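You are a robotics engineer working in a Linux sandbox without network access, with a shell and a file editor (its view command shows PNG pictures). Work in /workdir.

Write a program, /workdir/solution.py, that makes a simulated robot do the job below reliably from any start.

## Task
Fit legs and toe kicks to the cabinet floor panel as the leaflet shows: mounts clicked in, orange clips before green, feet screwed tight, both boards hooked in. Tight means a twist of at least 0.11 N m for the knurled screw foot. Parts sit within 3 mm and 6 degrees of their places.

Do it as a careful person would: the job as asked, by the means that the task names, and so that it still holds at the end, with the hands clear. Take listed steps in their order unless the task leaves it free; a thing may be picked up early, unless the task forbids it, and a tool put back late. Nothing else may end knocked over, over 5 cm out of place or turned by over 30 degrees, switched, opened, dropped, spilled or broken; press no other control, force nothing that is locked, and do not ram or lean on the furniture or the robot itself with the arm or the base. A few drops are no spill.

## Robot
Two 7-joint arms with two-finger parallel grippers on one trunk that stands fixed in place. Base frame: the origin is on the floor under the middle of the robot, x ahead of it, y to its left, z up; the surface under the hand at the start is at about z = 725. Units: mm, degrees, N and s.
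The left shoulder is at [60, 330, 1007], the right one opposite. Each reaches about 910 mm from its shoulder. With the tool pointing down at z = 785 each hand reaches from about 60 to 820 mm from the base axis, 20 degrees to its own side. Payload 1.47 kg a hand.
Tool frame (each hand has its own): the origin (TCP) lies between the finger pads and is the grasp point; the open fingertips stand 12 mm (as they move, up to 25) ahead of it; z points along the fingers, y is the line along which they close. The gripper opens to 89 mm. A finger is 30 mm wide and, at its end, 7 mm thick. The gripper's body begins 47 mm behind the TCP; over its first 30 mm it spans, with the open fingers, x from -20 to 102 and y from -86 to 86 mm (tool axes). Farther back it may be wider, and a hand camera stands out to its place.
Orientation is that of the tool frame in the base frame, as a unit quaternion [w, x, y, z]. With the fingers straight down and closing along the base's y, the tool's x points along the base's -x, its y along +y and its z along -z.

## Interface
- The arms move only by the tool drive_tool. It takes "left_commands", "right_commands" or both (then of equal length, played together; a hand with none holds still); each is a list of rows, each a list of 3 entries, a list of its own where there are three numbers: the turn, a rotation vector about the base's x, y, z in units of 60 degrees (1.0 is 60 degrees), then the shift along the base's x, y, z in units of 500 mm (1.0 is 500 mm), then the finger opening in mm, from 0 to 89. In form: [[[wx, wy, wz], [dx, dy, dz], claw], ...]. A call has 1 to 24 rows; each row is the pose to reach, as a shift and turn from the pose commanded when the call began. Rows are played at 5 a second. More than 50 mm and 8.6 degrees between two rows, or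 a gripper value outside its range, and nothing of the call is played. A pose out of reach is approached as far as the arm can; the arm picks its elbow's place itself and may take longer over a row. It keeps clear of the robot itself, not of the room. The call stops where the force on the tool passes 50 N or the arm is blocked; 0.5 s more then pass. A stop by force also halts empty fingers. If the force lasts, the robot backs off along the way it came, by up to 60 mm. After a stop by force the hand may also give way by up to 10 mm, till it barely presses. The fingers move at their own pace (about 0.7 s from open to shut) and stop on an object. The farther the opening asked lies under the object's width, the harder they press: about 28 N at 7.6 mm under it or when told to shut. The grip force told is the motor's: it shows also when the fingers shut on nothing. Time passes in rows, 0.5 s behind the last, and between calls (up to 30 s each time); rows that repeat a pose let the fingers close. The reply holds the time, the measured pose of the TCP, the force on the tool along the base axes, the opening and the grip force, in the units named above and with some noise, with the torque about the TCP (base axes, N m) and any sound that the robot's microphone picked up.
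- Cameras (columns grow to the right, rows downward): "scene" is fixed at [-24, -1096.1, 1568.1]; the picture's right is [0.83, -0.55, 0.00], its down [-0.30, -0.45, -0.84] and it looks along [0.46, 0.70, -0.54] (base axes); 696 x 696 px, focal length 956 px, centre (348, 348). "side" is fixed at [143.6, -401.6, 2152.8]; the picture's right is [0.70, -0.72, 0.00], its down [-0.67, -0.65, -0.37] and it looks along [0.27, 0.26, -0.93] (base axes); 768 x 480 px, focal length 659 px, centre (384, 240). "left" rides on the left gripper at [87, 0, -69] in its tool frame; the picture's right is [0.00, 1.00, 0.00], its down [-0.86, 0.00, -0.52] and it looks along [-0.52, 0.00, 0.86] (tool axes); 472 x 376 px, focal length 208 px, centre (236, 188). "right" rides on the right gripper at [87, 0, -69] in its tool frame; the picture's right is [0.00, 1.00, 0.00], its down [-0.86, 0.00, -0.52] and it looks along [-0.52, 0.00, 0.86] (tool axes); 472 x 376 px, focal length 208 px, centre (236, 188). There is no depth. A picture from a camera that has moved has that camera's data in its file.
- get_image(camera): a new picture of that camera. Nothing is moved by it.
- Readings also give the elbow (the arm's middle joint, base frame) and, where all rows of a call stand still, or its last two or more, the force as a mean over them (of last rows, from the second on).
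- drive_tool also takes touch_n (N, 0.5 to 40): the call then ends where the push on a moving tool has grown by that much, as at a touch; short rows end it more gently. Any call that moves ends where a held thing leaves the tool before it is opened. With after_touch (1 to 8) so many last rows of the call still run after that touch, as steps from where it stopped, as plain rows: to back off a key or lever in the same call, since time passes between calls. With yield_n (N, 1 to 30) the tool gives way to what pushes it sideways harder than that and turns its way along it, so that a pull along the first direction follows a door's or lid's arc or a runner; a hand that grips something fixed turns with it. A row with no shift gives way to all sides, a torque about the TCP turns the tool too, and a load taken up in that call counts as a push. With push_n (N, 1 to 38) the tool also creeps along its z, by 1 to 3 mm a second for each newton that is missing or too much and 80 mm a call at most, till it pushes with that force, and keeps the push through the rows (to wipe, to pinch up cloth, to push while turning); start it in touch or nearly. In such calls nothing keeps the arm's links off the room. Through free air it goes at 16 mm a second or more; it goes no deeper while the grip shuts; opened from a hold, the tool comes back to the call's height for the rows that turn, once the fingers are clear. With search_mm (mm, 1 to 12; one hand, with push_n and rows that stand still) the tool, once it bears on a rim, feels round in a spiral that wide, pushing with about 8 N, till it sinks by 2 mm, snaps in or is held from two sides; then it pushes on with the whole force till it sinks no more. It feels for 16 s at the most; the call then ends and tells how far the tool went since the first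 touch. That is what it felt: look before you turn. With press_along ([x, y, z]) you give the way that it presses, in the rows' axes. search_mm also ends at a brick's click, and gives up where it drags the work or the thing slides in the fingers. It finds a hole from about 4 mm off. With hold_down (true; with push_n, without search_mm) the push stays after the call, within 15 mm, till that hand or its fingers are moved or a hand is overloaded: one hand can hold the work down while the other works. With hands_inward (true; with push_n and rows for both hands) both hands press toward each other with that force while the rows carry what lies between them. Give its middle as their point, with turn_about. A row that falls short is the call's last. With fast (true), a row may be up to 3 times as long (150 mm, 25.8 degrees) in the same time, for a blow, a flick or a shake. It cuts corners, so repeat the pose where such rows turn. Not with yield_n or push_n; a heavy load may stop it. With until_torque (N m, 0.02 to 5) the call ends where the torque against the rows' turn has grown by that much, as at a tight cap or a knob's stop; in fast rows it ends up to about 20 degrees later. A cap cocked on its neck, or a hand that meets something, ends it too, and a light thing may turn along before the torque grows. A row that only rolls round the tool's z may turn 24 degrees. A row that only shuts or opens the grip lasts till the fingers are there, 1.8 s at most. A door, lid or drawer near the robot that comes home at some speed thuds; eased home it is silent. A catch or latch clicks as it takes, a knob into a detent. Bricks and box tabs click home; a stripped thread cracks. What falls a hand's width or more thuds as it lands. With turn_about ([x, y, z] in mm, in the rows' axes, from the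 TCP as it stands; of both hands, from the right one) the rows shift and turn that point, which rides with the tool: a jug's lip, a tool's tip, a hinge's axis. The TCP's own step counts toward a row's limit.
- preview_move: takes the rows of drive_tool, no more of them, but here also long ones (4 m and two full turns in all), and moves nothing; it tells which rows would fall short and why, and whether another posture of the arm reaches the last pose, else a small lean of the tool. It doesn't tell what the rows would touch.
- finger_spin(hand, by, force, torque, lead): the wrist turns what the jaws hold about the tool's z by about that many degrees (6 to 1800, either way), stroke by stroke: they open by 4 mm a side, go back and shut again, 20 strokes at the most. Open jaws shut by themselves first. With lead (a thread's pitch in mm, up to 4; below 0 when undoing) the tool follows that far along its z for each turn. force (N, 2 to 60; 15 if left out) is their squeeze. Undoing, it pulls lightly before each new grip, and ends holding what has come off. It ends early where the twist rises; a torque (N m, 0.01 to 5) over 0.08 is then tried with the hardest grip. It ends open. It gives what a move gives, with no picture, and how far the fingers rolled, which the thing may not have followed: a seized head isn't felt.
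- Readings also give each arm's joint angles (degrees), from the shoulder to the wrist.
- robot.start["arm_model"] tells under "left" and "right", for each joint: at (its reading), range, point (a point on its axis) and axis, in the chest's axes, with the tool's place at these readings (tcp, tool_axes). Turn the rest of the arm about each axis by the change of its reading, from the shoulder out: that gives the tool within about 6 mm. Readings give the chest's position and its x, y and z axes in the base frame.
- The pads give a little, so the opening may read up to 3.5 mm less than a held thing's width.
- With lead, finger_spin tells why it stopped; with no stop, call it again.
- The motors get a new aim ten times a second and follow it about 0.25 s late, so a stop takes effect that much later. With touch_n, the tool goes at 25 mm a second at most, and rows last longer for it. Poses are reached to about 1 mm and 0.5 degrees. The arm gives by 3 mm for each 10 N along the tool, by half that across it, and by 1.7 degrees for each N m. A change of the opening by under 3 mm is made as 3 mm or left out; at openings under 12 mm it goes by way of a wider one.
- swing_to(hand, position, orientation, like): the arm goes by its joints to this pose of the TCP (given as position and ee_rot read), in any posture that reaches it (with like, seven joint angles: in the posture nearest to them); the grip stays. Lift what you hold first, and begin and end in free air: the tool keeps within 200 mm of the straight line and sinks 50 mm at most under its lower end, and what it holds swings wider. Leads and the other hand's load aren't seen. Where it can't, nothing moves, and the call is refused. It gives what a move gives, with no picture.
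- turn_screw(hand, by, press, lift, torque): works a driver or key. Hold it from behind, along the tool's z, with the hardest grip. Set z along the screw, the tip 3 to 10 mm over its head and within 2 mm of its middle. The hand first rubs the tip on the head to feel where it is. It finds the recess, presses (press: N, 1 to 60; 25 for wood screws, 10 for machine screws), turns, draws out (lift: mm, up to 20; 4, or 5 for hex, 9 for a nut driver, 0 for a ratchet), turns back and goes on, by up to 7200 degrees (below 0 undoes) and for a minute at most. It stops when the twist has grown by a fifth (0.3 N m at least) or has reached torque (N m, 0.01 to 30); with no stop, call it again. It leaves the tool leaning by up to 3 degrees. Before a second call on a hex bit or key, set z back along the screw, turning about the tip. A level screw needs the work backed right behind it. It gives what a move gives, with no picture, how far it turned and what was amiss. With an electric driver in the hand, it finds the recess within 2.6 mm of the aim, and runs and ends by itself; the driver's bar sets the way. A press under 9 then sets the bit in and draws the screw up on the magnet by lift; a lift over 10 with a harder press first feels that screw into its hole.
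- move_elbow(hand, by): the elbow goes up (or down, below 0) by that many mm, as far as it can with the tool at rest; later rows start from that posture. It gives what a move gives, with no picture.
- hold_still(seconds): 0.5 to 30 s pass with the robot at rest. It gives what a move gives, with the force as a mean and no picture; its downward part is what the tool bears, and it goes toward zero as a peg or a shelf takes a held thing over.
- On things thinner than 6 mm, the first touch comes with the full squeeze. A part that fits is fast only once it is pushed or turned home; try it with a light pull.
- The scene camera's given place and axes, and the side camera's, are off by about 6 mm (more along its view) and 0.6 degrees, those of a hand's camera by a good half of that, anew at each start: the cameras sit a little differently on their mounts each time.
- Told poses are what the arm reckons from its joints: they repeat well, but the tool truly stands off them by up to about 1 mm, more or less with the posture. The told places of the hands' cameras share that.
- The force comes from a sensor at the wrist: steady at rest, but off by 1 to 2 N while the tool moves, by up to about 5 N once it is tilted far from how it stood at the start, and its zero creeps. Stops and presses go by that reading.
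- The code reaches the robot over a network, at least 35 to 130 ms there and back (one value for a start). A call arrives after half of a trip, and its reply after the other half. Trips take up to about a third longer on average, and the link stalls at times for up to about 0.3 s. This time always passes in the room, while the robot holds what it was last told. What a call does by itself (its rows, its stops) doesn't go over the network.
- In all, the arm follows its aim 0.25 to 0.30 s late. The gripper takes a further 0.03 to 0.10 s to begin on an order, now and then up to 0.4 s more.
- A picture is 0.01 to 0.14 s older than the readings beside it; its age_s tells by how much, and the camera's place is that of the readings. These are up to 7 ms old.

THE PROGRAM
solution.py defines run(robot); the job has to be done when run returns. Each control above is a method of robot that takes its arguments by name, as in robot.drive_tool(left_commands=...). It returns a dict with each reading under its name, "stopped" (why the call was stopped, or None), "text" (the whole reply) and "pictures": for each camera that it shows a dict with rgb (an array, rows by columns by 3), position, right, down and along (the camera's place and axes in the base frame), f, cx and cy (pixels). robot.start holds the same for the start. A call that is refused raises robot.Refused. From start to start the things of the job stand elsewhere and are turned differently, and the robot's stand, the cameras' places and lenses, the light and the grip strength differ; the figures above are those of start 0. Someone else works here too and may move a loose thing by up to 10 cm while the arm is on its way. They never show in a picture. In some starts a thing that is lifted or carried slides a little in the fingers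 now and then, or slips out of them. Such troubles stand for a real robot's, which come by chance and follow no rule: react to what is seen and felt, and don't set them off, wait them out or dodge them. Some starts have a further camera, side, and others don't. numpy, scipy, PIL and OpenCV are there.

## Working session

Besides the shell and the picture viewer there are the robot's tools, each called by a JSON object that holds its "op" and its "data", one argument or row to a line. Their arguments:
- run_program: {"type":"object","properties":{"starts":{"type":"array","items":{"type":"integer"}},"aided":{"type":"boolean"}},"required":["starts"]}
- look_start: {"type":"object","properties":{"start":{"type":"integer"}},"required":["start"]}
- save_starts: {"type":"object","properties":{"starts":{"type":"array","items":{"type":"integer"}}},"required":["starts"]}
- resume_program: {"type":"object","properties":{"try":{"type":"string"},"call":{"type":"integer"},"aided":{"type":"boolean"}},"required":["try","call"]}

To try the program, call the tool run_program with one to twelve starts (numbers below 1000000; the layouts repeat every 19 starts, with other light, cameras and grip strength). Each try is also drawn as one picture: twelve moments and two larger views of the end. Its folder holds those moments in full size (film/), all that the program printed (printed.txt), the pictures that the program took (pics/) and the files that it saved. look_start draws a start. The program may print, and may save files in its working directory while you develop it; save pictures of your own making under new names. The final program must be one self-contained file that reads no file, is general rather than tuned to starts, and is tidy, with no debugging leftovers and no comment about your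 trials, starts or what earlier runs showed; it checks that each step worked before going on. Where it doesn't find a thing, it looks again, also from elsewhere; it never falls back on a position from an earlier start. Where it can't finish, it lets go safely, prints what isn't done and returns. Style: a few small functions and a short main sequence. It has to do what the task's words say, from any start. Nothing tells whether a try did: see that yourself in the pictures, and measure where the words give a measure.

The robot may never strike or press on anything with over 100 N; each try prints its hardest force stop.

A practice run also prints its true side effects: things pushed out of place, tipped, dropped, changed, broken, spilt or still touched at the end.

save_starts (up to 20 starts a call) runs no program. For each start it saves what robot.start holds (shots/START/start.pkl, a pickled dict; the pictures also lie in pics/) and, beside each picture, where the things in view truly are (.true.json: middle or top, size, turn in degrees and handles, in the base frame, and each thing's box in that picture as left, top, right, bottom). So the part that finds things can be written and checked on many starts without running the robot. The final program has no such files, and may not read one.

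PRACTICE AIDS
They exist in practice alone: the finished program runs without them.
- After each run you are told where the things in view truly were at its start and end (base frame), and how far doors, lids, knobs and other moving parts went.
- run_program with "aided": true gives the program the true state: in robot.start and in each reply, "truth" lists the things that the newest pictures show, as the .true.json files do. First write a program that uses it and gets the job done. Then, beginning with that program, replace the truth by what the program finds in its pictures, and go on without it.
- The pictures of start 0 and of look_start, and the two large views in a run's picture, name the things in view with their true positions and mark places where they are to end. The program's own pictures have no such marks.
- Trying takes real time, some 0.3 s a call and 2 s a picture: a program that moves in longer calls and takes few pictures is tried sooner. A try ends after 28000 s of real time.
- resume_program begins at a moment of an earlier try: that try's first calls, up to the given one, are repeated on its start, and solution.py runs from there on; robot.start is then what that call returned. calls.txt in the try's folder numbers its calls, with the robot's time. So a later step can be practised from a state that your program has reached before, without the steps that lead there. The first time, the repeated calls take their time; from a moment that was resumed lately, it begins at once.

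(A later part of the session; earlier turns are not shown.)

```bash
cd /workdir && cat src/f_bench.py src/g_plan.py
```

```text
# ---------------------------------------------------------------- the bench

class Bench:
    """Both hands, and all that is known to stand on the bench."""

    def __init__(self, robot):
        self.robot, self.hands = robot, [Hand(robot, 'left'), Hand(robot, 'right')]
        self.active, self.panel, self.fixtures, self.loose = self.hands[0], None, [], []
        self.filled = {}  # for each filled slot, its part's pose on the panel

    @property
    def work(self):
        return [self.panel, *(Body(slot.kind, self.panel.pose @ pose) for slot, pose in self.filled.items())]

    @property
    def bodies(self):
        return [*self.work, *self.fixtures, *self.loose]

    @property
    def ceiling(self):
        """The height above which only the leaflet is in the way."""
        return max(TABLE + 105, *(body.skin(50)[:, 2].max() for body in self.work + self.loose)) + 22

    def use(self, hand):
        self.active = hand
        for other in without(self.hands, hand):
            other.park()

    def missing(self, kind):
        wanted = [slot for slot in SLOTS if slot.kind == kind and slot not in self.filled]
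        return len(wanted) - sum(body.kind == kind for body in self.loose)


def views_from(bench, hand, stations, height=TABLE + 255):
    """Pictures from high stations (x, y, yaw, tilt); one that is out of reach is drawn in toward the shoulder."""
    bench.use(hand)
    views = []
    for x, y, yaw, tilt in stations:
        place = np.array([x, y, height], float)
        poses = [at(*place + share * (hand.shoulder - place)) @ tool(yaw, tilt) for share in np.arange(0, .4, .02)]
        for pose in list(filter(hand.reaches, poses))[::4]:
            if hand.can_follow(hand.between(hand.aim, pose)[-24:]):
                hand.glide(pose)
                views.append(hand.look())
                break
    return views


def find_panel(bench):
    views = []
    for x, y, tilt in (520, 130, 20), (620, 260, 30), (420, 260, 10):
        for hand, sign in zip(bench.hands, (1, -1)):
            views += views_from(bench, hand, [(x, sign * y, 0, tilt)])
        for panel in find(Body('panel', at(z=TABLE)), 1, views, [], (620, 0), (220, 350), (-40, 40), least=.15):
            return panel, views
    raise Mishap('the panel was not found')


def calibrate(bench, views):
    """Finds, from pictures of the bare panel, its place and how each hand's camera sits and tints."""
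    panel, nudge = bench.panel, lambda x: rigid(x[:3], x[3:])

    def error(x, hand):
        return nudge(x[6 * bench.hands.index(hand):][:6])

    def moved(x):
        return panel.pose @ nudge(x[12:]) @ inv(panel.pose)
    x = adjust(sightings(rim(panel), views, [panel]), lambda x, view: inv(view.camera @ error(x, view.hand)) @ moved(x),
               [4, 4, 4, .4, .4, .4] * 2 + [10, 10, 0, 0, 0, 3], (8, 8, 6, 4, 3, 2, 2))
    panel.pose = moved(x) @ panel.pose
    for hand in bench.hands:
        own, points = [view for view in views if view.hand is hand], face(panel)
        light = np.vstack([view.light_at(points[None])[0, view.sees(points)] for view in own])
        hand.camera, hand.cast = hand.camera @ error(x, hand), np.median(light / light[:, 1:2], 0) / [1.2, 1, .78]
        for view in own:
            view.camera, view.grey = view.camera @ error(x, hand), view.grey * hand.cast
    log('calibrate', x.round(2), panel.pose[:3, 3].round(1), [hand.cast.round(2) for hand in bench.hands])  #dbg


def tour(bench, stations):
    """Pictures by each hand over its own half of the bench; the stations count from the panel, for the left half."""
    x0, y0 = bench.panel.pose[:2, 3]
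    return [view for hand, sign in zip(bench.hands, (1, -1)) for view in
            views_from(bench, hand, [(x0 + x, y0 + sign * y, sign * yaw, tilt) for x, y, yaw, tilt in stations])]


TOURS = [[(-190, 400, 0, 15), (-60, 400, 0, 20), (70, 400, 0, 30), (70, 150, 0, 30), (-60, 150, 0, 20), (-190, 150, 0, 15)],
         [(-150, 480, 0, 15), (40, 480, 0, 35), (40, 290, 0, 35), (-150, 290, 0, 15), (-150, 40, 0, 15), (40, 40, 0, 35)],
         [(-120, 330, 90, 10), (30, 330, 70, 20), (30, 220, -70, 20), (-120, 220, -90, 10)]]


def find_parts(bench, views):
    centre = bench.panel.pose[:2, 3] + [50, -20]
    for kind in KINDS:
        if bench.missing(kind):
            bench.loose += find(Body(kind, at(z=TABLE)), bench.missing(kind), views, bench.bodies, centre, (290, 530))


def find_fixtures(bench, views):
    x, y = bench.panel.pose[:2, 3]
    leaflet = next(candidates(Body('leaflet', rigid((0, 0, TABLE), (0, 30, 0))), views, [], (x + 230, y), (130, 200), 1, (-20, 20)))
    stands = find(Body('stand', at(z=TABLE)), 2, views, bench.bodies, (x, y), (150, 500), least=.55)
    stands += [Body('stand', raised(body.pose, TABLE - body.pose[2, 3])) for body in bench.loose if 'board' in body.kind]
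    return [refined(leaflet, views, bench.loose), *stands, Body('next bay', at(x, y + 505, TABLE))]


def find_more(bench, views):
    """Takes further pictures while parts are missing."""
    for stations in TOURS[1:]:
        if any(map(bench.missing, KINDS)):
            views += tour(bench, stations)
            find_parts(bench, views)
    log_bench(bench)  #dbg


def survey(bench):
    """Finds the panel and everything round it."""
    for hand in bench.hands:
        hand.park()
    bench.panel, views = find_panel(bench)
    views += tour(bench, [(-40, 20, 50, 20), (-60, 20, -120, 0)]) + tour(bench, TOURS[0])
    save(views, 'survey')  #dbg
    calibrate(bench, views)
    find_parts(bench, views)
    bench.fixtures = find_fixtures(bench, views)
    find_more(bench, views)


def views_of_place(bench, place):
    """Pictures from all round a place on the bench."""
    hand = min(bench.hands, key=lambda hand: norm(hand.shoulder[:2] - place))
    stations = [(place[0] + x, place[1] + y, 0, 25) for x, y in ((-150, -80), (-20, -80), (-80, 0), (-20, 80), (-150, 80))]
    return views_from(bench, hand, stations, bench.ceiling + 55)


def find_stray(bench, kind, place):
    """Looks for a part that has come down anyhow near this place. One that has dropped into a slot counts as fitted."""
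    views, bodies = views_of_place(bench, place), bench.bodies
    seats = {slot: bench.panel.pose @ slot.seat for slot in SLOTS if slot.kind == kind and slot not in bench.filled}
    poses = [pose for pose in seats.values() if norm(pose[:2, 3] - place) < 100] + stray_candidates(kind, views, bodies, place, 30)
    part, score = best_fit(kind, poses, views, bodies)
    end_for_end = at(*part.shape.middles[0]) @ rigid(turn=(180, 0, 0)) @ at(*-part.shape.middles[0])
    part, score = best_fit(kind, [part.pose, part.pose @ end_for_end], views, bodies)
    save(views, 'stray', kind=kind, place=place, bodies=[(b.kind, b.pose) for b in bodies], found=part.pose)  #dbg
    log('STRAY', kind, place.round(), brief(part.pose), part.middle.round(), round(score, 2))  #dbg
    if score < .55:
        return
    if lean(part.pose) < 4:
        part.pose = at(*part.pose[:3, 3], heading(part.pose[:3, 0]))
        for slot, seat in seats.items():
            if kind != 'mount' and norm((part.pose - seat)[:3, 3]) < 3:
                bench.filled[slot] = slot.seat
                return
    bench.loose.append(part)


def find_panel_again(bench, views):
    near = candidates(Body('panel', at(z=TABLE)), views, [], bench.panel.pose[:2, 3], (120, 120), 1, (-45, 45))
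    trials = [refined(panel, views, [], (8, 6, 4, 3, 2, 2)) for panel in (bench.panel, *near)]
    bench.panel.pose = max(trials, key=lambda panel: np.nansum(evidence(panel, views, [])[:2])).pose


def resurvey(bench):
    """Finds everything anew. A part that does not stand on the table is sought from where it was last seen outward."""
    views, before, fixtures = tour(bench, TOURS[0]), bench.loose, bench.fixtures
    find_panel_again(bench, views)
    bench.loose, bench.fixtures = [], []
    find_parts(bench, views)
    bench.fixtures = find_fixtures(bench, views)
    bench.fixtures += [old for old in fixtures if not any(overlap(old, new) or new.kind == old.kind != 'stand' for new in bench.bodies)]
    save(views, 'resurveyall')  #dbg
    lost = [old for old in before if not any(new.kind == old.kind and apart(new.pose, old.pose) < 15 for new in bench.loose)]
    for old in lost:
        if bench.missing(old.kind):
            find_stray(bench, old.kind, old.middle[:2])
    find_more(bench, views)
    for old in lost:
        places = bench.panel.pose[:2, 3] + np.mgrid[-130:161:145, -435:436:145].reshape(2, -1).T
        for place in sorted(places, key=lambda place: norm(place - old.middle[:2])):
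            if bench.missing(old.kind):
                find_stray(bench, old.kind, place)
    save_state(bench)  #dbg
    assert not any(map(bench.missing, KINDS)), 'LOST ' + str([k for k in KINDS if bench.missing(k)])  #dbg


# ---------------------------------------------------------------- choosing a hand and a grasp

@dataclass(eq=False)
class Grasp:
    """The TCP's pose in a part's frame. Only a firm grasp serves for fitting the part."""
    pose: np.ndarray
    width: float
    tilt: float
    cost: float
    firm: bool

    @property
    def opening(self):
        return int(self.width) + 10


SQUARE, ROUND = range(0, 360, 90), range(0, 360, 15)
CLIP_GRIPS = [((0, 180), 40, (0, 0), (3, 14), 0), ((0, 180), 40, (0, 0), (6, 14), .5),
              ((90, 270), 64.6, (12.3, 0), (3, 14), 1), ((90, 270), 64.6, (12.3, 0), (6, 14), 1.5),
              ((45, 225), 56.6, (-3, -3), (3, 14), 5), ((135, 315), 56.6, (-3, 3), (3, 14), 5)]
BOARD_GRIPS = [((0, 180), 12, (0, 0), (45, 100), 0), ((0, 180), 12, (0, 0), (60, 100), 1), ((0, 180), 12, (0, 0), (76, 100), 2.5)]
GRIPS = {  # for an upright part: the hand's yaws, the width, the middle, the heights between which the pads bear, the cost
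    'mount': [(SQUARE, 40, (0, 0), (8.5, 30), 0), (range(45, 360, 90), 56.6, (0, 0), (8.5, 30), 5)],
    'leg': [(SQUARE, 30, (0, 0), (34, 60), 0), (SQUARE, 30, (0, 0), (50, 75), .7), (ROUND, 16, (0, 0), (77.5, 95), 3)],
    'foot': [(ROUND, 47, (0, 0), (21, 37), 0)],
    'orange clip': CLIP_GRIPS, 'green clip': CLIP_GRIPS, 'long board': BOARD_GRIPS, 'short board': BOARD_GRIPS,
}
CLIP_PINCHES = [((0, 180), 40, (0, 0, 7)), ((90, 270), 64.6, (12.3, 0, 7))]
PINCHES = {  # for a part that leans: the hand's yaws, the width and the middle
    'mount': [(SQUARE, 50, (0, 0, 8))],
    'leg': [(SQUARE, 30, (0, 0, z)) for z in (20, 40, 60)],
    'foot': [(ROUND, 47, (0, 0, 29))],
    'orange clip': CLIP_PINCHES, 'green clip': CLIP_PINCHES, 'long board': [], 'short board': [],
}
RESTS = {'mount': (0, 101), 'leg': (0, 90), 'foot': (0, 68, 90)}  # the leans at which a part stays; others stand upright only


def grasp_pose(tilt, width, heights):
    """The pose at which the pads reach down to the lower height and bear evenly about the z axis."""
    pad = apply(tool(0, tilt), Shape(box(30, 1, np.array([-22, 0]) + finger_reach(width)), 1000).skin(1))
    lift = heights[0] - pad[:, 2].min()
    return at(-pad[pad[:, 2] + lift < heights[1], 0].mean(), 0, lift) @ tool(0, tilt)


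def possible(kind, options):
    return [grasp for grasp in options if not KINDS[kind][0].contains(apply(grasp.pose, hand_skin(grasp.opening))).any()]


@cache
def grasps(kind):
    return possible(kind, (Grasp(at(*middle, yaw=yaw) @ grasp_pose(tilt, width, heights), width, tilt,
                                 cost + abs(tilt) / (40 if tilt > 0 else 10), cost < 3)
                           for yaws, width, middle, heights, cost in GRIPS[kind] for yaw in yaws for tilt in range(-20, 61, 10)))


@cache
def pinches(kind):
    return possible(kind, (Grasp(at(*middle, yaw) @ tool(0, tilt) @ at(z=-back), width, tilt, back / 8, False)
                           for yaws, width, middle in PINCHES[kind]
                           for yaw, tilt, back in itertools.product(yaws, range(-180, 180, 10), (4, 10, 16, 21))))


def strain(hand, pose, opening, lift, reliefs):
    """What it costs to take the hand down to this pose from that much higher; infinite if it cannot be done."""
    slant, tilt = abs(pose[2, 1]), heading([-pose[2, 2], pose[2, 0]])
    if slant > .6 or not -36 < tilt < 82:
        return np.inf
    stretch = max(hand.stretch(pose), hand.stretch(raised(pose, lift)))
    if stretch > 645 or not hand.reaches(pose, 645) or not reliefs[0].clear(pose, hand_skin(opening)):
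        return np.inf
    narrow = not reliefs[1].clear(pose, hand_skin(opening))
    return (hand.bearing(pose)[1] / 130) ** 2 + max(0, stretch - 625) / 6 + 2 * narrow + 10 * slant ** 2


def holds(bench, pose, choices, reliefs):
    """The cost of each (hand, grasp) that can hold a part at this pose."""
    lift = bench.ceiling - pose[2, 3]
    costs = {(hand, grasp): strain(hand, pose @ grasp.pose, grasp.opening, lift, reliefs) for hand, grasp in choices}
    return {choice: cost for choice, cost in costs.items() if cost < np.inf}


def reliefs_of(bodies):
    return Relief(bodies, 3), Relief(bodies, 8)


@dataclass(eq=False)
class Move:
    """A part carried to a goal: into its slot, with that turn about the seat, or else onto the table."""
    cost: float
    hand: Hand
    grasp: Grasp
    part: Body
    goal: np.ndarray
    turn: object = None


def spots(bench, bodies, skin, yaws):
    """Free places on the table, beside the panel, for a part with this skin."""
    relief, (x0, y0) = Relief(bodies, 22), bench.panel.pose[:2, 3]
    poses = [at(x0 + x, y0 + side * y, TABLE, yaw) for x in range(-130, 100, 55) for y in range(215, 400, 45)
             for side in (1, -1) for yaw in yaws]
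    return [pose for pose in poses if relief.clear(pose, skin) and apply(pose, skin)[:, 0].min() > x0 - 175]


def pickups(bench, part, bodies):
    choices = itertools.product(bench.hands, (pinches if lean(part.pose) > 1 else grasps)(part.kind))
    return {choice: cost + choice[1].cost for choice, cost in holds(bench, part.pose, choices, reliefs_of(without(bodies, part))).items()}


def cheapest(costs, count):
    return dict(sorted(costs.items(), key=lambda item: item[1])[:count])


def set_downs(bench, part, picks, onward=None):
    """Moves of an upright part to the table; with onward (costs by hand and grasp), only to where one of these can take it up."""
    bodies = without(bench.bodies, part)
    reliefs, moves = reliefs_of(bodies), []
    for spot in spots(bench, bodies, part.shape.skin(12), range(0, part.shape.period or 360, 45)):
        later = [cost + onward[choice] for choice, cost in holds(bench, spot, onward, reliefs).items()] if onward else [0]
        if later:
            moves += [Move(4 + picks[choice] + cost + min(later) + apart(spot, part.pose) / 500, *choice, part, spot)
                      for choice, cost in holds(bench, spot, cheapest(picks, 12), reliefs).items()]
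    return moves


def rightings(bench, part, picks):
    """Moves that put a leaning part on the table, as nearly upright as one grasp allows."""
    bodies, skin = without(bench.bodies, part), part.shape.skin(6)
    reliefs, moves = reliefs_of(bodies), []
    places = sorted(spots(bench, bodies, Shape(drum(25, (0, 1)), 1000).skin(8), [0]), key=lambda spot: apart(spot, part.pose))
    for (hand, grasp), tilt in itertools.product(cheapest(picks, 200), range(-30, 81, 10)):
        attitude = tool(0, tilt) @ inv(grasp.pose)
        attitude = at(*-Body(part.kind, attitude).middle[:2], -apply(attitude, skin)[:, 2].min()) @ attitude
        rest = min(RESTS.get(part.kind, [0]), key=lambda rest: abs(rest - lean(attitude)))
        for place, yaw in itertools.product(places[:12] if abs(rest - lean(attitude)) < 22 else [], (-50, 0, 50)):
            goal = place @ at(yaw=heading(place[:3, 3] - hand.shoulder) + yaw) @ attitude
            cost = picks[hand, grasp] + strain(hand, goal @ grasp.pose, grasp.opening, 120, reliefs)
            moves.append(Move(cost + (rest + abs(rest - lean(goal))) / 5 + apart(place, part.pose) / 500, hand, grasp, part, goal))
    return [move for move in moves if move.cost < np.inf]


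def removals(bench, part, picks):
    return (rightings if lean(part.pose) > 1 else set_downs)(bench, part, picks)


def fittings(bench, slot, part=None):
    """For each (hand, grasp) that can fill the slot once that part is lifted, its cost and its turn about the seat."""
    choices = [(hand, grasp) for hand in bench.hands for grasp in grasps(slot.kind) if grasp.firm]
    reliefs, found, period = reliefs_of(without(bench.bodies, part)), {}, KINDS[slot.kind][0].period or 30
    for turn in range(0, 360, period):
        for choice, cost in holds(bench, bench.panel.pose @ slot.seat @ at(yaw=turn), choices, reliefs).items():
            found[choice] = min(found.get(choice, (np.inf, 0)), (cost + (choice[1].tilt / 16) ** 2, turn))
    return found


def deliveries(bench, slot, part):
    """The moves that bring this part into the slot, or to where another grasp can."""
    picks = pickups(bench, part, bench.bodies)
    if lean(part.pose) > 1 or part.kind != slot.kind:
        return removals(bench, part, picks)
    fits = fittings(bench, slot, part)
    moves = [Move(cost + fits[choice][0], *choice, part, bench.panel.pose @ slot.seat @ at(yaw=fits[choice][1]), fits[choice][1])
             for choice, cost in picks.items() if choice in fits]
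    if picks and fits and all(move.cost > 8 for move in moves):
        moves += set_downs(bench, part, picks, cheapest({choice: cost + choice[1].cost for choice, (cost, _) in fits.items()}, 24))
    return moves


def clearings(bench, part):
    """Moves that take away a neighbour which keeps the hands from this part."""
    return [move for other in without(bench.loose, part)
            if apart(part.pose, other.pose) < 330 and pickups(bench, part, without(bench.bodies, other))
            for move in removals(bench, other, pickups(bench, other, bench.bodies))
            if apart(move.goal, part.pose) > max(220, apart(other.pose, part.pose) + 60)]


def feasible(bench, move):
    """Asks the robot whether the arm can do the whole move."""
    hand, take, leave = move.hand, move.part.pose @ move.grasp.pose, move.goal @ move.grasp.pose
    over_take, over_leave = (raised(pose @ move.grasp.pose, bench.ceiling - pose[2, 3]) for pose in (move.part.pose, move.goal))
    bench.use(hand)
    first, second = hand.between(hand.aim, over_take), hand.between(over_take, over_leave)
    return hand.can_follow([*first[:-1:4], over_take, take, over_take, *second[:-1:4], over_leave, leave][-24:])


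def plan(bench, slot):
    """The best move toward filling this slot. Parts that have been dropped come first."""
    own = [part for part in bench.loose if part.kind == slot.kind]
    for parts in [part for part in bench.loose if part.astray], own:
        for options in lambda part: deliveries(bench, slot, part), lambda part: clearings(bench, part):
            for move in sorted((move for part in parts for move in options(part)), key=lambda move: move.cost)[:30]:
                if feasible(bench, move):
                    return move
    raise Mishap(f'no {slot.kind} can be reached')


# ---------------------------------------------------------------- choosing a way

def best_of(costs, spread):
    """The parameters, about that far from zero, at which costs(rows of parameters) is least."""
    best, chance = np.zeros(len(spread)), np.random.default_rng(0)
    for width in np.repeat([1, 1, .5, .3, .2, .1], 3):
        trials = np.vstack([best, best + width * np.array(spread) * chance.normal(size=(20, len(spread)))])
        best = trials[costs(trials).argmin()]
    return best


def route(bench, hand, goal):
    """Poses from above the hand to above goal that clear everything, and the height of the ground under each.
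    An empty hand keeps high. A part is carried a finger's width up, over level ground where there is some."""
    shares, tight, wide = np.linspace(0, 1, 71), Relief(bench.bodies, 3), Relief(bench.bodies, 12)
    direct, waves = hand.way(hand.aim, goal, np.clip(1.25 * shares - .125, 0, 1)), np.sin(np.pi * np.outer(shares, [1, 2, 3]))
    load = apply(direct, hand.held.skin(8) if hand.held else np.zeros((1, 3))).astype('f4')
    points = np.concatenate([apply(direct, hand.skin).astype('f4'), load], 1)
    floor = (TABLE if hand.held else bench.ceiling) - points[..., 2].min(1)

    def bowed(bows):
        poses, shifts = np.tile(direct, (len(bows), 1, 1, 1)), waves @ bows.reshape(-1, 3, 2)
        poses[..., :2, 3] += shifts
        steps = norm(np.diff(poses[..., :2, 1::2] * [100, 1], axis=1, prepend=poses[:, :1, :2, 1::2] * [100, 1]), axis=(2, 3))
        way, lifts = steps.cumsum(1), (wide.under(points, shifts) - points[..., 2]).max(2)
        ends = np.nonzero((way < 20) | (way > way[:, -1:] - 20))
        lifts[ends] = (tight.under(points[ends[1]], shifts[ends]) - points[ends[1], :, 2]).max(1)
        heights = direct[:, 2, 3] + np.maximum(lifts + 12, floor)
        heights[:, 0] = np.maximum(heights[:, 0], hand.aim[2, 3])
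        poses[..., 2, 3] = (heights[:, None] - np.abs(way[:, None] - way[..., None])).max(2)
        return poses, steps, wide.under(load, shifts)

    def costs(bows):
        poses, steps, ground = bowed(bows)
        shifts, risk = poses[..., :3, 3] - direct[:, :3, 3], 2 * np.maximum(np.abs(hand.stretch(poses) - 465) - 165, 0)
        if hand.held:
            x, _, z = np.moveaxis(load.min(1) + shifts, -1, 0)
            risk += ((z - ground.min(2)) / 20) ** 2 + 4 * (np.ptp(ground, axis=2) > 3) + np.maximum(bench.panel.pose[0, 3] - 175 - x, 0)
        else:
            risk += (shifts[..., 2] - floor) / 30
        return (steps * risk).sum(1) + 3 * norm(np.diff(poses[..., :2, 3], axis=1), axis=2).sum(1)
    poses, _, ground = bowed(best_of(costs, [90, 90, 45, 45, 25, 25])[None])
    return poses[0], ground[0].max(1)
```

```bash
cd /workdir && cat src/h_act.py src/z_debug.py
```

```text
# ---------------------------------------------------------------- looking closely

def trueness(bench, view):
    """Notes where the work stands now. Returns what is left: the error of this view's height and lean."""
    edges = np.vstack([body.edges for body in bench.work])
    shift = offset(edges, [view], bench.bodies, bench.panel.pose, (5, 5, 1, .3, .3, 2), (8, 6, 4, 3, 2, 2))
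    seen, border = shift @ bench.panel.pose, rim(bench.panel)
    border = carried(shift, border[view.sees(border[:, :3], bench.bodies)])
    log('panel', six(inv(bench.panel.pose) @ seen), len(border), len(border) and hits(view, border).mean().round(2))  #dbg
    if len(border) > 30 and hits(view, border).mean() < .6:
        raise Mishap('the panel has been moved')
    bench.panel.pose = at(*seen[:2, 3], TABLE, heading(seen[:3, 0]))
    return seen @ inv(bench.panel.pose)


def pad_frame(hand):
    return at(*apply(hand.pose, np.array([0, 0, 12])), heading(hand.pose[:3, 1]) - 90)


def note_hold(hand, part):
    """Notes how a part that has been gripped, but not yet lifted, sits in the fingers and how it looks there."""
    view = hand.look()
    shifts = [offset(part.edges, [view], [part], pad_frame(hand), (2, 1, 1, .2, .3, .3), radii) for radii in ((3, 2, 2), (7, 4, 3, 2, 2))]
    edges = outline(part, view)
    shift = max(shifts, key=lambda shift: hits(view, carried(shift, edges)).sum())
    pose = levelled(view, shift, rim(part)[:, :3].mean(0)) @ part.pose
    hand.held, hand.marks = Body(part.kind, inv(hand.pose) @ pose), carried(inv(pose), traced(carried(shift, edges), view))
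    save([view], 'hold', part=(part.kind, part.pose), pose=hand.pose)  #dbg
    log('hold', six(inv(pad_frame(hand)) @ pose @ inv(part.pose) @ pad_frame(hand)), len(hand.marks), hits(view, carried(shift, edges)).mean().round(2))  #dbg


def look_holding(hand):
    """Takes a picture, and notes from it how the held part has slid in the fingers."""
    view, frame, part = hand.look(), pad_frame(hand), Body(hand.held.kind, hand.pose @ hand.held.pose)
    save([view], 'held', pose=hand.pose, held=(hand.held.kind, hand.held.pose), marks=hand.marks)  #dbg
    if len(hand.marks) > 20:
        marks = carried(part.pose, hand.marks)
        shift = slide(view, marks, frame, part.skin(20)[:, 2].max() - frame[2, 3] + 18)
        if not np.allclose(shift, np.eye(4), atol=1e-3):
            shift = offset(carried(shift, marks), [view], [], frame, (.5, .1, 1, 0, 1, 0), (2, 2)) @ shift
            log('SLID', six(inv(frame) @ shift @ frame))  #dbg
        part.pose = shift @ part.pose
    hand.held.pose = inv(hand.pose) @ part.pose
    view.screens.append(part)
    return view


def seated_pose(bench, slot, move, view):
    """The hand's pose with the held part in its seat, from a picture of what takes the part."""
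    error = trueness(bench, view)
    part = Body(slot.kind, bench.panel.pose @ slot.seat @ at(yaw=move.turn))
    edges = np.vstack([body.edges for body in bench.work if body.kind == slot.host])
    near = norm(edges[:, :2] - part.pose[:2, 3], axis=1) < norm(part.shape.high[:2]) + 20
    edges = edges[near & (edges[:, 2] > edges[near, 2].max() - 25)]
    view.camera, middle = inv(error) @ view.camera, edges[:, :3].mean(0)
    play = offset(edges, [view], bench.bodies, at(*middle), (.5, .5, 0, 0, 0, .5), (3, 2, 2))
    view.camera = error @ view.camera
    log('host', six(inv(part.pose) @ play @ part.pose))  #dbg
    seated = levelled(view, error @ play, middle) @ part.pose @ inv(move.hand.held.pose)
    if norm(turn_of(move.hand.held.pose @ move.grasp.pose)) > 4:
        if strain(move.hand, seated, move.grasp.opening, 20, reliefs_of(bench.bodies)) == np.inf:
            raise Mishap(f'the {slot.kind} has turned in the fingers')
    return seated


def sighted(part, view, bodies):
    """A copy of a standing part, moved to where this picture shows it, which may be a finger's width away."""
    trials = [refined(Body(part.kind, at(x, y) @ part.pose), [view], bodies) for x, y in itertools.product((0, -7, 7), repeat=2)]
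    return max(trials, key=lambda body: np.nansum(evidence(body, [view], bodies)[:2]) + .2 * (body is trials[0]))


def check_around(bench, view, place):
    """Makes sure that the loose things near a place still stand where they were seen."""
    for body in bench.loose:
        if apart(body.pose, place) < 200 and lean(body.pose) < 1:
            others = without(bench.bodies, body)
            now = refined(body, [view], others)
            score = evidence(now, [view], others)
            log('around', body.kind, body.pose[:2, 3].round(), six(inv(body.pose) @ now.pose)[[0, 1, 5]], score.round(2), '*' * int(apart(body.pose, place) < 3))  #dbg
            if score[:2].mean() < .3:
                raise Mishap(f'a {body.kind} has been moved')


def check_seated(bench, slot, hand):
    """Makes sure that the part just fitted shows in its seat."""
    view = hand.look()
    save([view], 'after', slot=SLOTS.index(slot))  #dbg
    trueness(bench, view)
    *others, part = bench.work
    now = refined(part, [view], others)
    along, across, tint = evidence(now, [view], others)
    log('AFTER', slot.kind, six(inv(part.pose) @ now.pose), np.round([along, across, tint], 2))  #dbg
    if not (along + across > .5 and tint > .1 and apart(now.pose, part.pose) < 3):
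        doubt(bench, slot)
        raise Mishap(f'the {slot.kind} does not show in its seat')


def doubt(bench, slot):
    bench.loose.append(Body(slot.kind, bench.panel.pose @ bench.filled.pop(slot)))


# ---------------------------------------------------------------- handling parts

def rise(bench, hand):
    height = bench.ceiling - apply(hand.aim, hand.skin)[:, 2].min()
    if height > 2:
        hand.glide(raised(hand.aim, height), 20)


def travel(bench, hand, goal):
    """Takes the empty hand to high above goal."""
    bench.use(hand)
    rise(bench, hand)
    hand.follow(route(bench, hand, goal)[0], 42)


def stages(poses, ground, risen):
    """A route, cut before each step up in the ground that does not follow close on the last."""
    way, cuts, last = norm(np.diff(poses[:, :3, 3], axis=0), axis=1).cumsum(), [], -risen
    for index in np.flatnonzero(np.diff(ground) > 3):
        if last + 70 < way[index] < way[-1] - 15:
            cuts, last = [*cuts, index + 1], way[index]
    log('route', way[-1].round(), cuts, (poses[::7, :3, 3] - [0, 0, TABLE]).round().astype(int).tolist())  #dbg
    return np.split(poses, cuts)


def carry(bench, hand, goal):
    """Takes the held part to just above goal, by a new route whenever it has slid. Returns a picture from there."""
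    for _ in range(6):
        skin, (poses, ground) = hand.held.skin(50), route(bench, hand, goal @ inv(hand.held.pose))
        risen = poses[0, 2, 3] - hand.aim[2, 3]
        if risen > 2:
            hand.glide(poses[0], 20)
        for stage in stages(poses, ground, risen):
            hand.follow(stage, 22)
            view = look_holding(hand)
            if np.abs(hand.held.skin(50) - skin).max() > 3:
                break
        else:
            return view
    raise Mishap(f'the {hand.held.kind} keeps sliding')


def gripping(hand, grasp):
    return abs(hand.read('opening') - grasp.width) < (4 if grasp.firm else 11)


def check_grip(hand, grasp):
    if not gripping(hand, grasp):
        raise Mishap('the part is not in the fingers')


def pick(bench, move):
    hand, part = move.hand, move.part
    hand.opening = move.grasp.opening
    travel(bench, hand, part.pose @ move.grasp.pose)
    for height in np.ptp(part.skin(50)[:, 2]) + 10, 0:
        view = hand.look()
        save([view], 'pick', part=(part.kind, part.pose))  #dbg
        check_around(bench, view, part.pose)
        if lean(part.pose) < 1:
            part.pose = sighted(part, view, without(bench.bodies, part)).pose
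        goal = part.pose @ move.grasp.pose
        hand.glide(raised(goal, hand.aim[2, 3] - goal[2, 3]))
        if hand.lower(raised(goal, min(height, hand.aim[2, 3] - goal[2, 3])), 5) > 2.5:
            raise Mishap(f'something lies in the way to a {part.kind}')
    hand.grip(0)
    check_grip(hand, move.grasp)
    log('picked', six(inv(goal) @ hand.pose))  #dbg
    pose = hand.pose @ inv(move.grasp.pose)
    note_hold(hand, Body(part.kind, raised(pose, part.pose[2, 3] - pose[2, 3])))
    bench.loose.remove(part)


def let_go(bench, hand, opening):
    """Opens the fingers, drops whatever push the arm still has, and rises."""
    hand.held = None
    hand.grip(opening)
    hand.ease()
    rise(bench, hand)


def set_down(bench, move):
    """Tells whether the part is sure to stand where it was meant to."""
    hand = move.hand
    carry(bench, hand, move.goal)
    above = hand.lower(raised(move.goal, -12) @ inv(hand.held.pose), 4) - 12
    log('SETDOWN', round(above, 1), round(lean(move.goal)))  #dbg
    bench.loose.append(Body(move.part.kind, move.goal))
    let_go(bench, hand, move.grasp.opening)
    return abs(above) < 5 and lean(move.part.pose) < 1


def press(hand, force):
    hand.drive([hand.aim] * 12, push_n=force, yield_n=2, press_along=[0, 0, -1])


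def sink(bench, slot, move, view):
    """Lowers the part into its seat. Where it meets a rim, it is lifted and aimed anew, a little wider each time."""
    hand = move.hand
    for attempt in range(10):
        beside = .35 * max(0, attempt - 1) ** .5 * np.array([np.cos(2.4 * attempt), np.sin(2.4 * attempt)])
        seated = at(*beside) @ seated_pose(bench, slot, move, view)
        hand.glide(raised(seated, max(hand.aim[2, 3] - seated[2, 3], (slot.rims[0] + 4) * (attempt == 0))), 5)
        height = hand.lower(raised(seated, -8), 10, 2.6) - 8
        log('PECK', slot.kind, attempt, 'IN' if height < .55 * slot.rims[-1] else 'out', round(height, 1), six(inv(seated) @ raised(hand.pose, -height))[[0, 1, 3, 4, 5]], hand.side, move.grasp.tilt)  #dbg
        check_grip(hand, move.grasp)
        if height < -7:
            raise Mishap(f'nothing bears the {slot.kind}')
        if 3 < height < .55 * slot.rims[-1]:
            press(hand, 8)
        if hand.pose[2, 3] - seated[2, 3] < min(5, .55 * slot.rims[-1]):
            return
        hand.glide(raised(hand.aim, 7), 5)
        view = look_holding(hand)
    raise Mishap(f'the {slot.kind} would not go in')


def centre(bench, slot, move):
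    """Draws a board that is hooked in to the middle of its play."""
    hand = move.hand
    x, y = (seated_pose(bench, slot, move, look_holding(hand)) - hand.pose)[:2, 3]
    log('CENTRE', round(x, 2), round(y, 2))  #dbg
    hand.glide(at(x, y, .5) @ hand.aim)


def click(hand):
    for force in 26, 30, 34:
        if 'snap' not in hand.heard:
            press(hand, force)
    if 'snap' not in hand.heard:
        raise Mishap('the mount did not click in')


def insert(bench, slot, move):
    hand = move.hand
    view = carry(bench, hand, move.goal @ (at(5, -5) if 'board' in slot.kind else at()))
    hand.heard = ''
    sink(bench, slot, move, view)
    if slot.kind == 'mount':
        click(hand)
    if 'board' in slot.kind:
        centre(bench, slot, move)
    bench.filled[slot] = slot.seat
    let_go(bench, hand, move.grasp.opening)
    check_seated(bench, slot, hand)


# ---------------------------------------------------------------- screwing a foot tight

def screwed(angle):
    """How a foot moves as it is turned clockwise by this angle."""
    return at(z=-PITCH * angle / 360, yaw=-angle)


def strokes(bench, foot):
    """The ways to turn a foot at this pose, best first: hand, grasp, the hand's first pose on the foot, and its sweep."""
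    reliefs, found = reliefs_of([body for body in bench.bodies if apart(body.pose, foot) > 5]), []
    for hand, grasp in itertools.product(bench.hands, {grasp.tilt: grasp for grasp in grasps('foot') if grasp.tilt >= 0}.values()):
        facing = heading(foot[:3, 3] - hand.shoulder) - heading((foot @ grasp.pose)[:3, 1]) - 90
        poses = [at(yaw=facing + yaw) @ grasp.pose for yaw in range(120, -121, -8)]
        for fits, run in itertools.groupby(poses, lambda pose: strain(hand, foot @ pose, grasp.opening, 25, reliefs) < 2):
            run = list(run)
            if fits and len(run) > 5:
                found.append((hand, grasp, run[0], 8 * len(run) - 8))
    return sorted(found, key=lambda entry: entry[1].tilt * 3 - entry[3])


def reach_foot(bench, slot):
    """Puts a hand round the foot. Returns that hand, its grasp and sweep, and the foot's pose as it is seen."""
    foot = bench.panel.pose @ bench.filled[slot]
    for hand, grasp, first, sweep in strokes(bench, foot):
        bench.use(hand)
        if hand.can_follow([*hand.between(hand.aim, foot @ first)[::4], *(foot @ screwed(a) @ first for a in np.linspace(0, sweep, 11))]):
            break
    else:
        raise Mishap('no hand can turn the foot')
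    log('SWEEP', hand.side, grasp.tilt, sweep, 0)  #dbg
    hand.opening = grasp.opening
    travel(bench, hand, foot @ first)
    foot = trueness(bench, hand.look()) @ bench.panel.pose @ bench.filled[slot]
    hand.glide(raised(foot @ first, hand.aim[2, 3] - (foot @ first)[2, 3]))
    if hand.lower(foot @ first, 5) > 2.5:
        raise Mishap('something lies in the way to the foot')
    return hand, grasp, sweep, foot, first


def turn_foot(hand, grasp, foot, first, angles, twist):
    """One stroke through these angles, and back with open fingers. Returns how far it went, and whether that twist ended it."""
    resisted = not hand.drive([foot @ screwed(angle) @ first for angle in angles], until_torque=twist)
    if resisted and 'torque' not in hand.reply['stopped']:
        raise Mishap('the hand was held up at the foot')
    angle = min(range(0, angles[-1] + 1), key=lambda a: norm(turn_of(inv(foot @ screwed(a) @ first) @ hand.pose)))
    hand.grip(grasp.opening)
    hand.move([foot @ at(z=-PITCH * angle / 360, yaw=-a) @ first for a in np.linspace(angle, 0, angle // 16 + 2)[1:]], fast=True)
    return angle, resisted


def tighten(bench, slot):
    """Runs the foot down in long strokes, then turns it slowly till it has twice stood the twist."""
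    hand, grasp, sweep, foot, first = reach_foot(bench, slot)
    stops, resisted = 0, False
    for _ in range(90):
        hand.grip(0)
        if not gripping(hand, grasp):
            break
        left = int((bench.filled[slot][2, 3] - slot.seat[2, 3] + THREAD) * 360 / PITCH) - 72
        slowly = resisted or left < 16
        angles = range(2, 41, 2) if slowly else range(8, min(sweep, left) + 1, 8)
        angle, resisted = turn_foot(hand, grasp, foot, first, angles, TIGHT if slowly else .25)
        foot, bench.filled[slot] = (raised(pose, -PITCH * angle / 360) for pose in (foot, bench.filled[slot]))
        stops = stops + 1 if slowly and resisted else 0
        log('STROKE', angle, 2088 - left + angle, slowly, resisted)  #dbg
        if stops >= 2 and left < 400:
            bench.filled[slot] = raised(slot.seat, -THREAD)
            return rise(bench, hand)
        if left < -700:
            break
    doubt(bench, slot)
    raise Mishap('the foot does not get tight')


# ---------------------------------------------------------------- the job

def free(bench, hand):
    """Takes a hand out of whatever it was doing. What it still holds is put on the table."""
    hand.rest()
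    if hand.held and hand.read('opening') > 6:
        hand.ease()
        part = look_holding(hand).screens[-1]
        grasp = Grasp(inv(hand.held.pose), hand.read('opening'), 0, 0, False)
        moves = set_downs(bench, part, {(hand, grasp): 0}) or rightings(bench, part, {(hand, grasp): 0})
        if moves:
            return set_down(bench, min(moves, key=lambda move: move.cost))
    if hand.held:
        bench.loose.append(Body(hand.held.kind, hand.pose @ hand.held.pose))
    let_go(bench, hand, max(hand.opening, min(OPEN, int(hand.read('opening')) + 10)))


def fill(bench, slot):
    """Brings a part into the slot, by way of the table if need be, and makes it fast."""
    move, troubled = None, False
    for _ in range(16):
        try:
            if troubled:
                free(bench, bench.active)
                resurvey(bench)
            troubled = False
            if slot not in bench.filled:
                move = plan(bench, slot)
                log('MOVE', SLOTS.index(slot), move.part.kind, brief(move.part.pose), move.hand.side, move.grasp.tilt, move.grasp.width, move.turn, round(move.cost, 1))  #dbg
                pick(bench, move)
                if move.turn is None:
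                    troubled = not set_down(bench, move)
                    continue
                insert(bench, slot, move)
            if slot.kind == 'foot':
                save_state(bench)  #dbg
                tighten(bench, slot)
            save_state(bench)  #dbg
            return
        except (Mishap, bench.robot.Refused) as mishap:
            log('MISHAP', mishap)  #dbg
            print('!', mishap, LOG['n'])  #dbg
            troubled = True
            if move:
                move.grasp.cost += .5
            LOG['mishaps'] = LOG.get('mishaps', 0) + 1  #dbg
            if LOG['mishaps'] > MISHAPS: raise  #dbg
    raise Mishap(f'a {slot.kind} could not be fitted')


def retire(bench):
    """Lets go safely and takes the hands out of the way."""
    with contextlib.suppress(Mishap, bench.robot.Refused):
        if bench.panel:
            free(bench, bench.active)
        for hand in bench.hands:
            hand.park()


def run(robot):
    bench, done = Bench(robot), 0
    try:
        survey(bench)
        for slot in SLOTS:
            fill(bench, slot)
            done += 1
    except (Mishap, robot.Refused) as trouble:
        print(f'Stopped: {trouble}. Not done:', ', '.join(slot.kind for slot in SLOTS[done:]))
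    retire(bench)


import pickle, time, traceback, copy
np.set_printoptions(linewidth=250, suppress=True, legacy='1.25')
MISHAPS = 9
LOG = {'n': 0, 't': 0, 'file': None, 'saves': 0, 't0': time.time()}


def log(*words):
    if LOG['file'] is None:
        LOG['file'] = open('log.txt', 'w')
    print(f"{LOG['n']:4d} {LOG['t']:6.1f}", *words, file=LOG['file'], flush=True)


def brief(pose):
    return np.r_[pose[:3, 3], heading(pose[:3, 0]), np.degrees(np.arccos(np.clip(pose[2, 2], -1, 1)))].round(1)


def six(pose):
    return np.r_[pose[:3, 3], turn_of(pose)].round(2)


def log_call(hand, count, options):
    r = hand.reply
    log('   .', hand.side[0], count, options or '', hand.read('position'), 'F', hand.read('wrist_force'), 'T', hand.read('wrist_torque'), 'o', hand.read('opening'),
        'q', hand.read('joint angles').round().astype(int), (r['stopped'] or '')[:60], r.get('heard') or '', *[k for k in r if 'reach' in k])


def log_bench(bench):
    for b in bench.bodies:
        log('body', b.kind, brief(b.pose), b.middle.round())
    save_state(bench)


def save_state(bench):
    hands = [{k: v for k, v in h.__dict__.items() if k not in ('robot', 'reply', 'held')} | {'held': h.held and (h.held.kind, h.held.pose)} for h in bench.hands]
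    pack = lambda bodies: [(b.kind, b.pose) for b in bodies]
    pickle.dump(dict(hands=hands, panel=bench.panel.pose, fixtures=pack(bench.fixtures), loose=pack(bench.loose),
                     filled={SLOTS.index(s): p for s, p in bench.filled.items()}), open(f"state{LOG['n']:04d}.pkl", 'wb'))


def load_state(bench, state):
    for h, d in zip(bench.hands, state['hands']):
        h.__dict__.update(d)
        h.held = d['held'] and Body(*d['held'])
    bench.panel, bench.filled = Body('panel', state['panel']), {SLOTS[i]: p for i, p in state['filled'].items()}
    bench.fixtures, bench.loose = ([Body(*b) for b in state[k]] for k in ('fixtures', 'loose'))


def save(views, tag, **more):
    rows = [dict(rgb=(255 * (v.light - .002).clip(0) ** (1 / 2.2)).round().astype('u1'), side=v.hand.side, focal=v.focal, centre=v.centre, camera=v.camera, grey=v.grey,
                 screens=[(b.kind, b.pose) for b in v.screens]) for v in views]
    pickle.dump(dict(views=rows, **more), open(f"{tag}{LOG['n']:04d}.pkl", 'wb'))


class Counted:
    def __init__(self, robot):
        self.robot, self.start, self.Refused = robot, robot.start, robot.Refused

    def __getattr__(self, name):
        def call(**arguments):
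            reply = getattr(self.robot, name)(**arguments)
            LOG['n'] += 1
            LOG['t'] = reply.get('time_s', LOG['t'])
            if name == 'preview_move' and 'fall short' in reply['text']:
                log('preview', reply['text'][:200].replace('\n', ' '))
            return reply
        return call


def debug_run(robot, main):
    try:
        main(Counted(robot))
    except Exception:
        log(traceback.format_exc())
        print(traceback.format_exc().splitlines()[-1])
    log('end', 'real', round(time.time() - LOG['t0']), 'cpu', round(time.process_time()))
```

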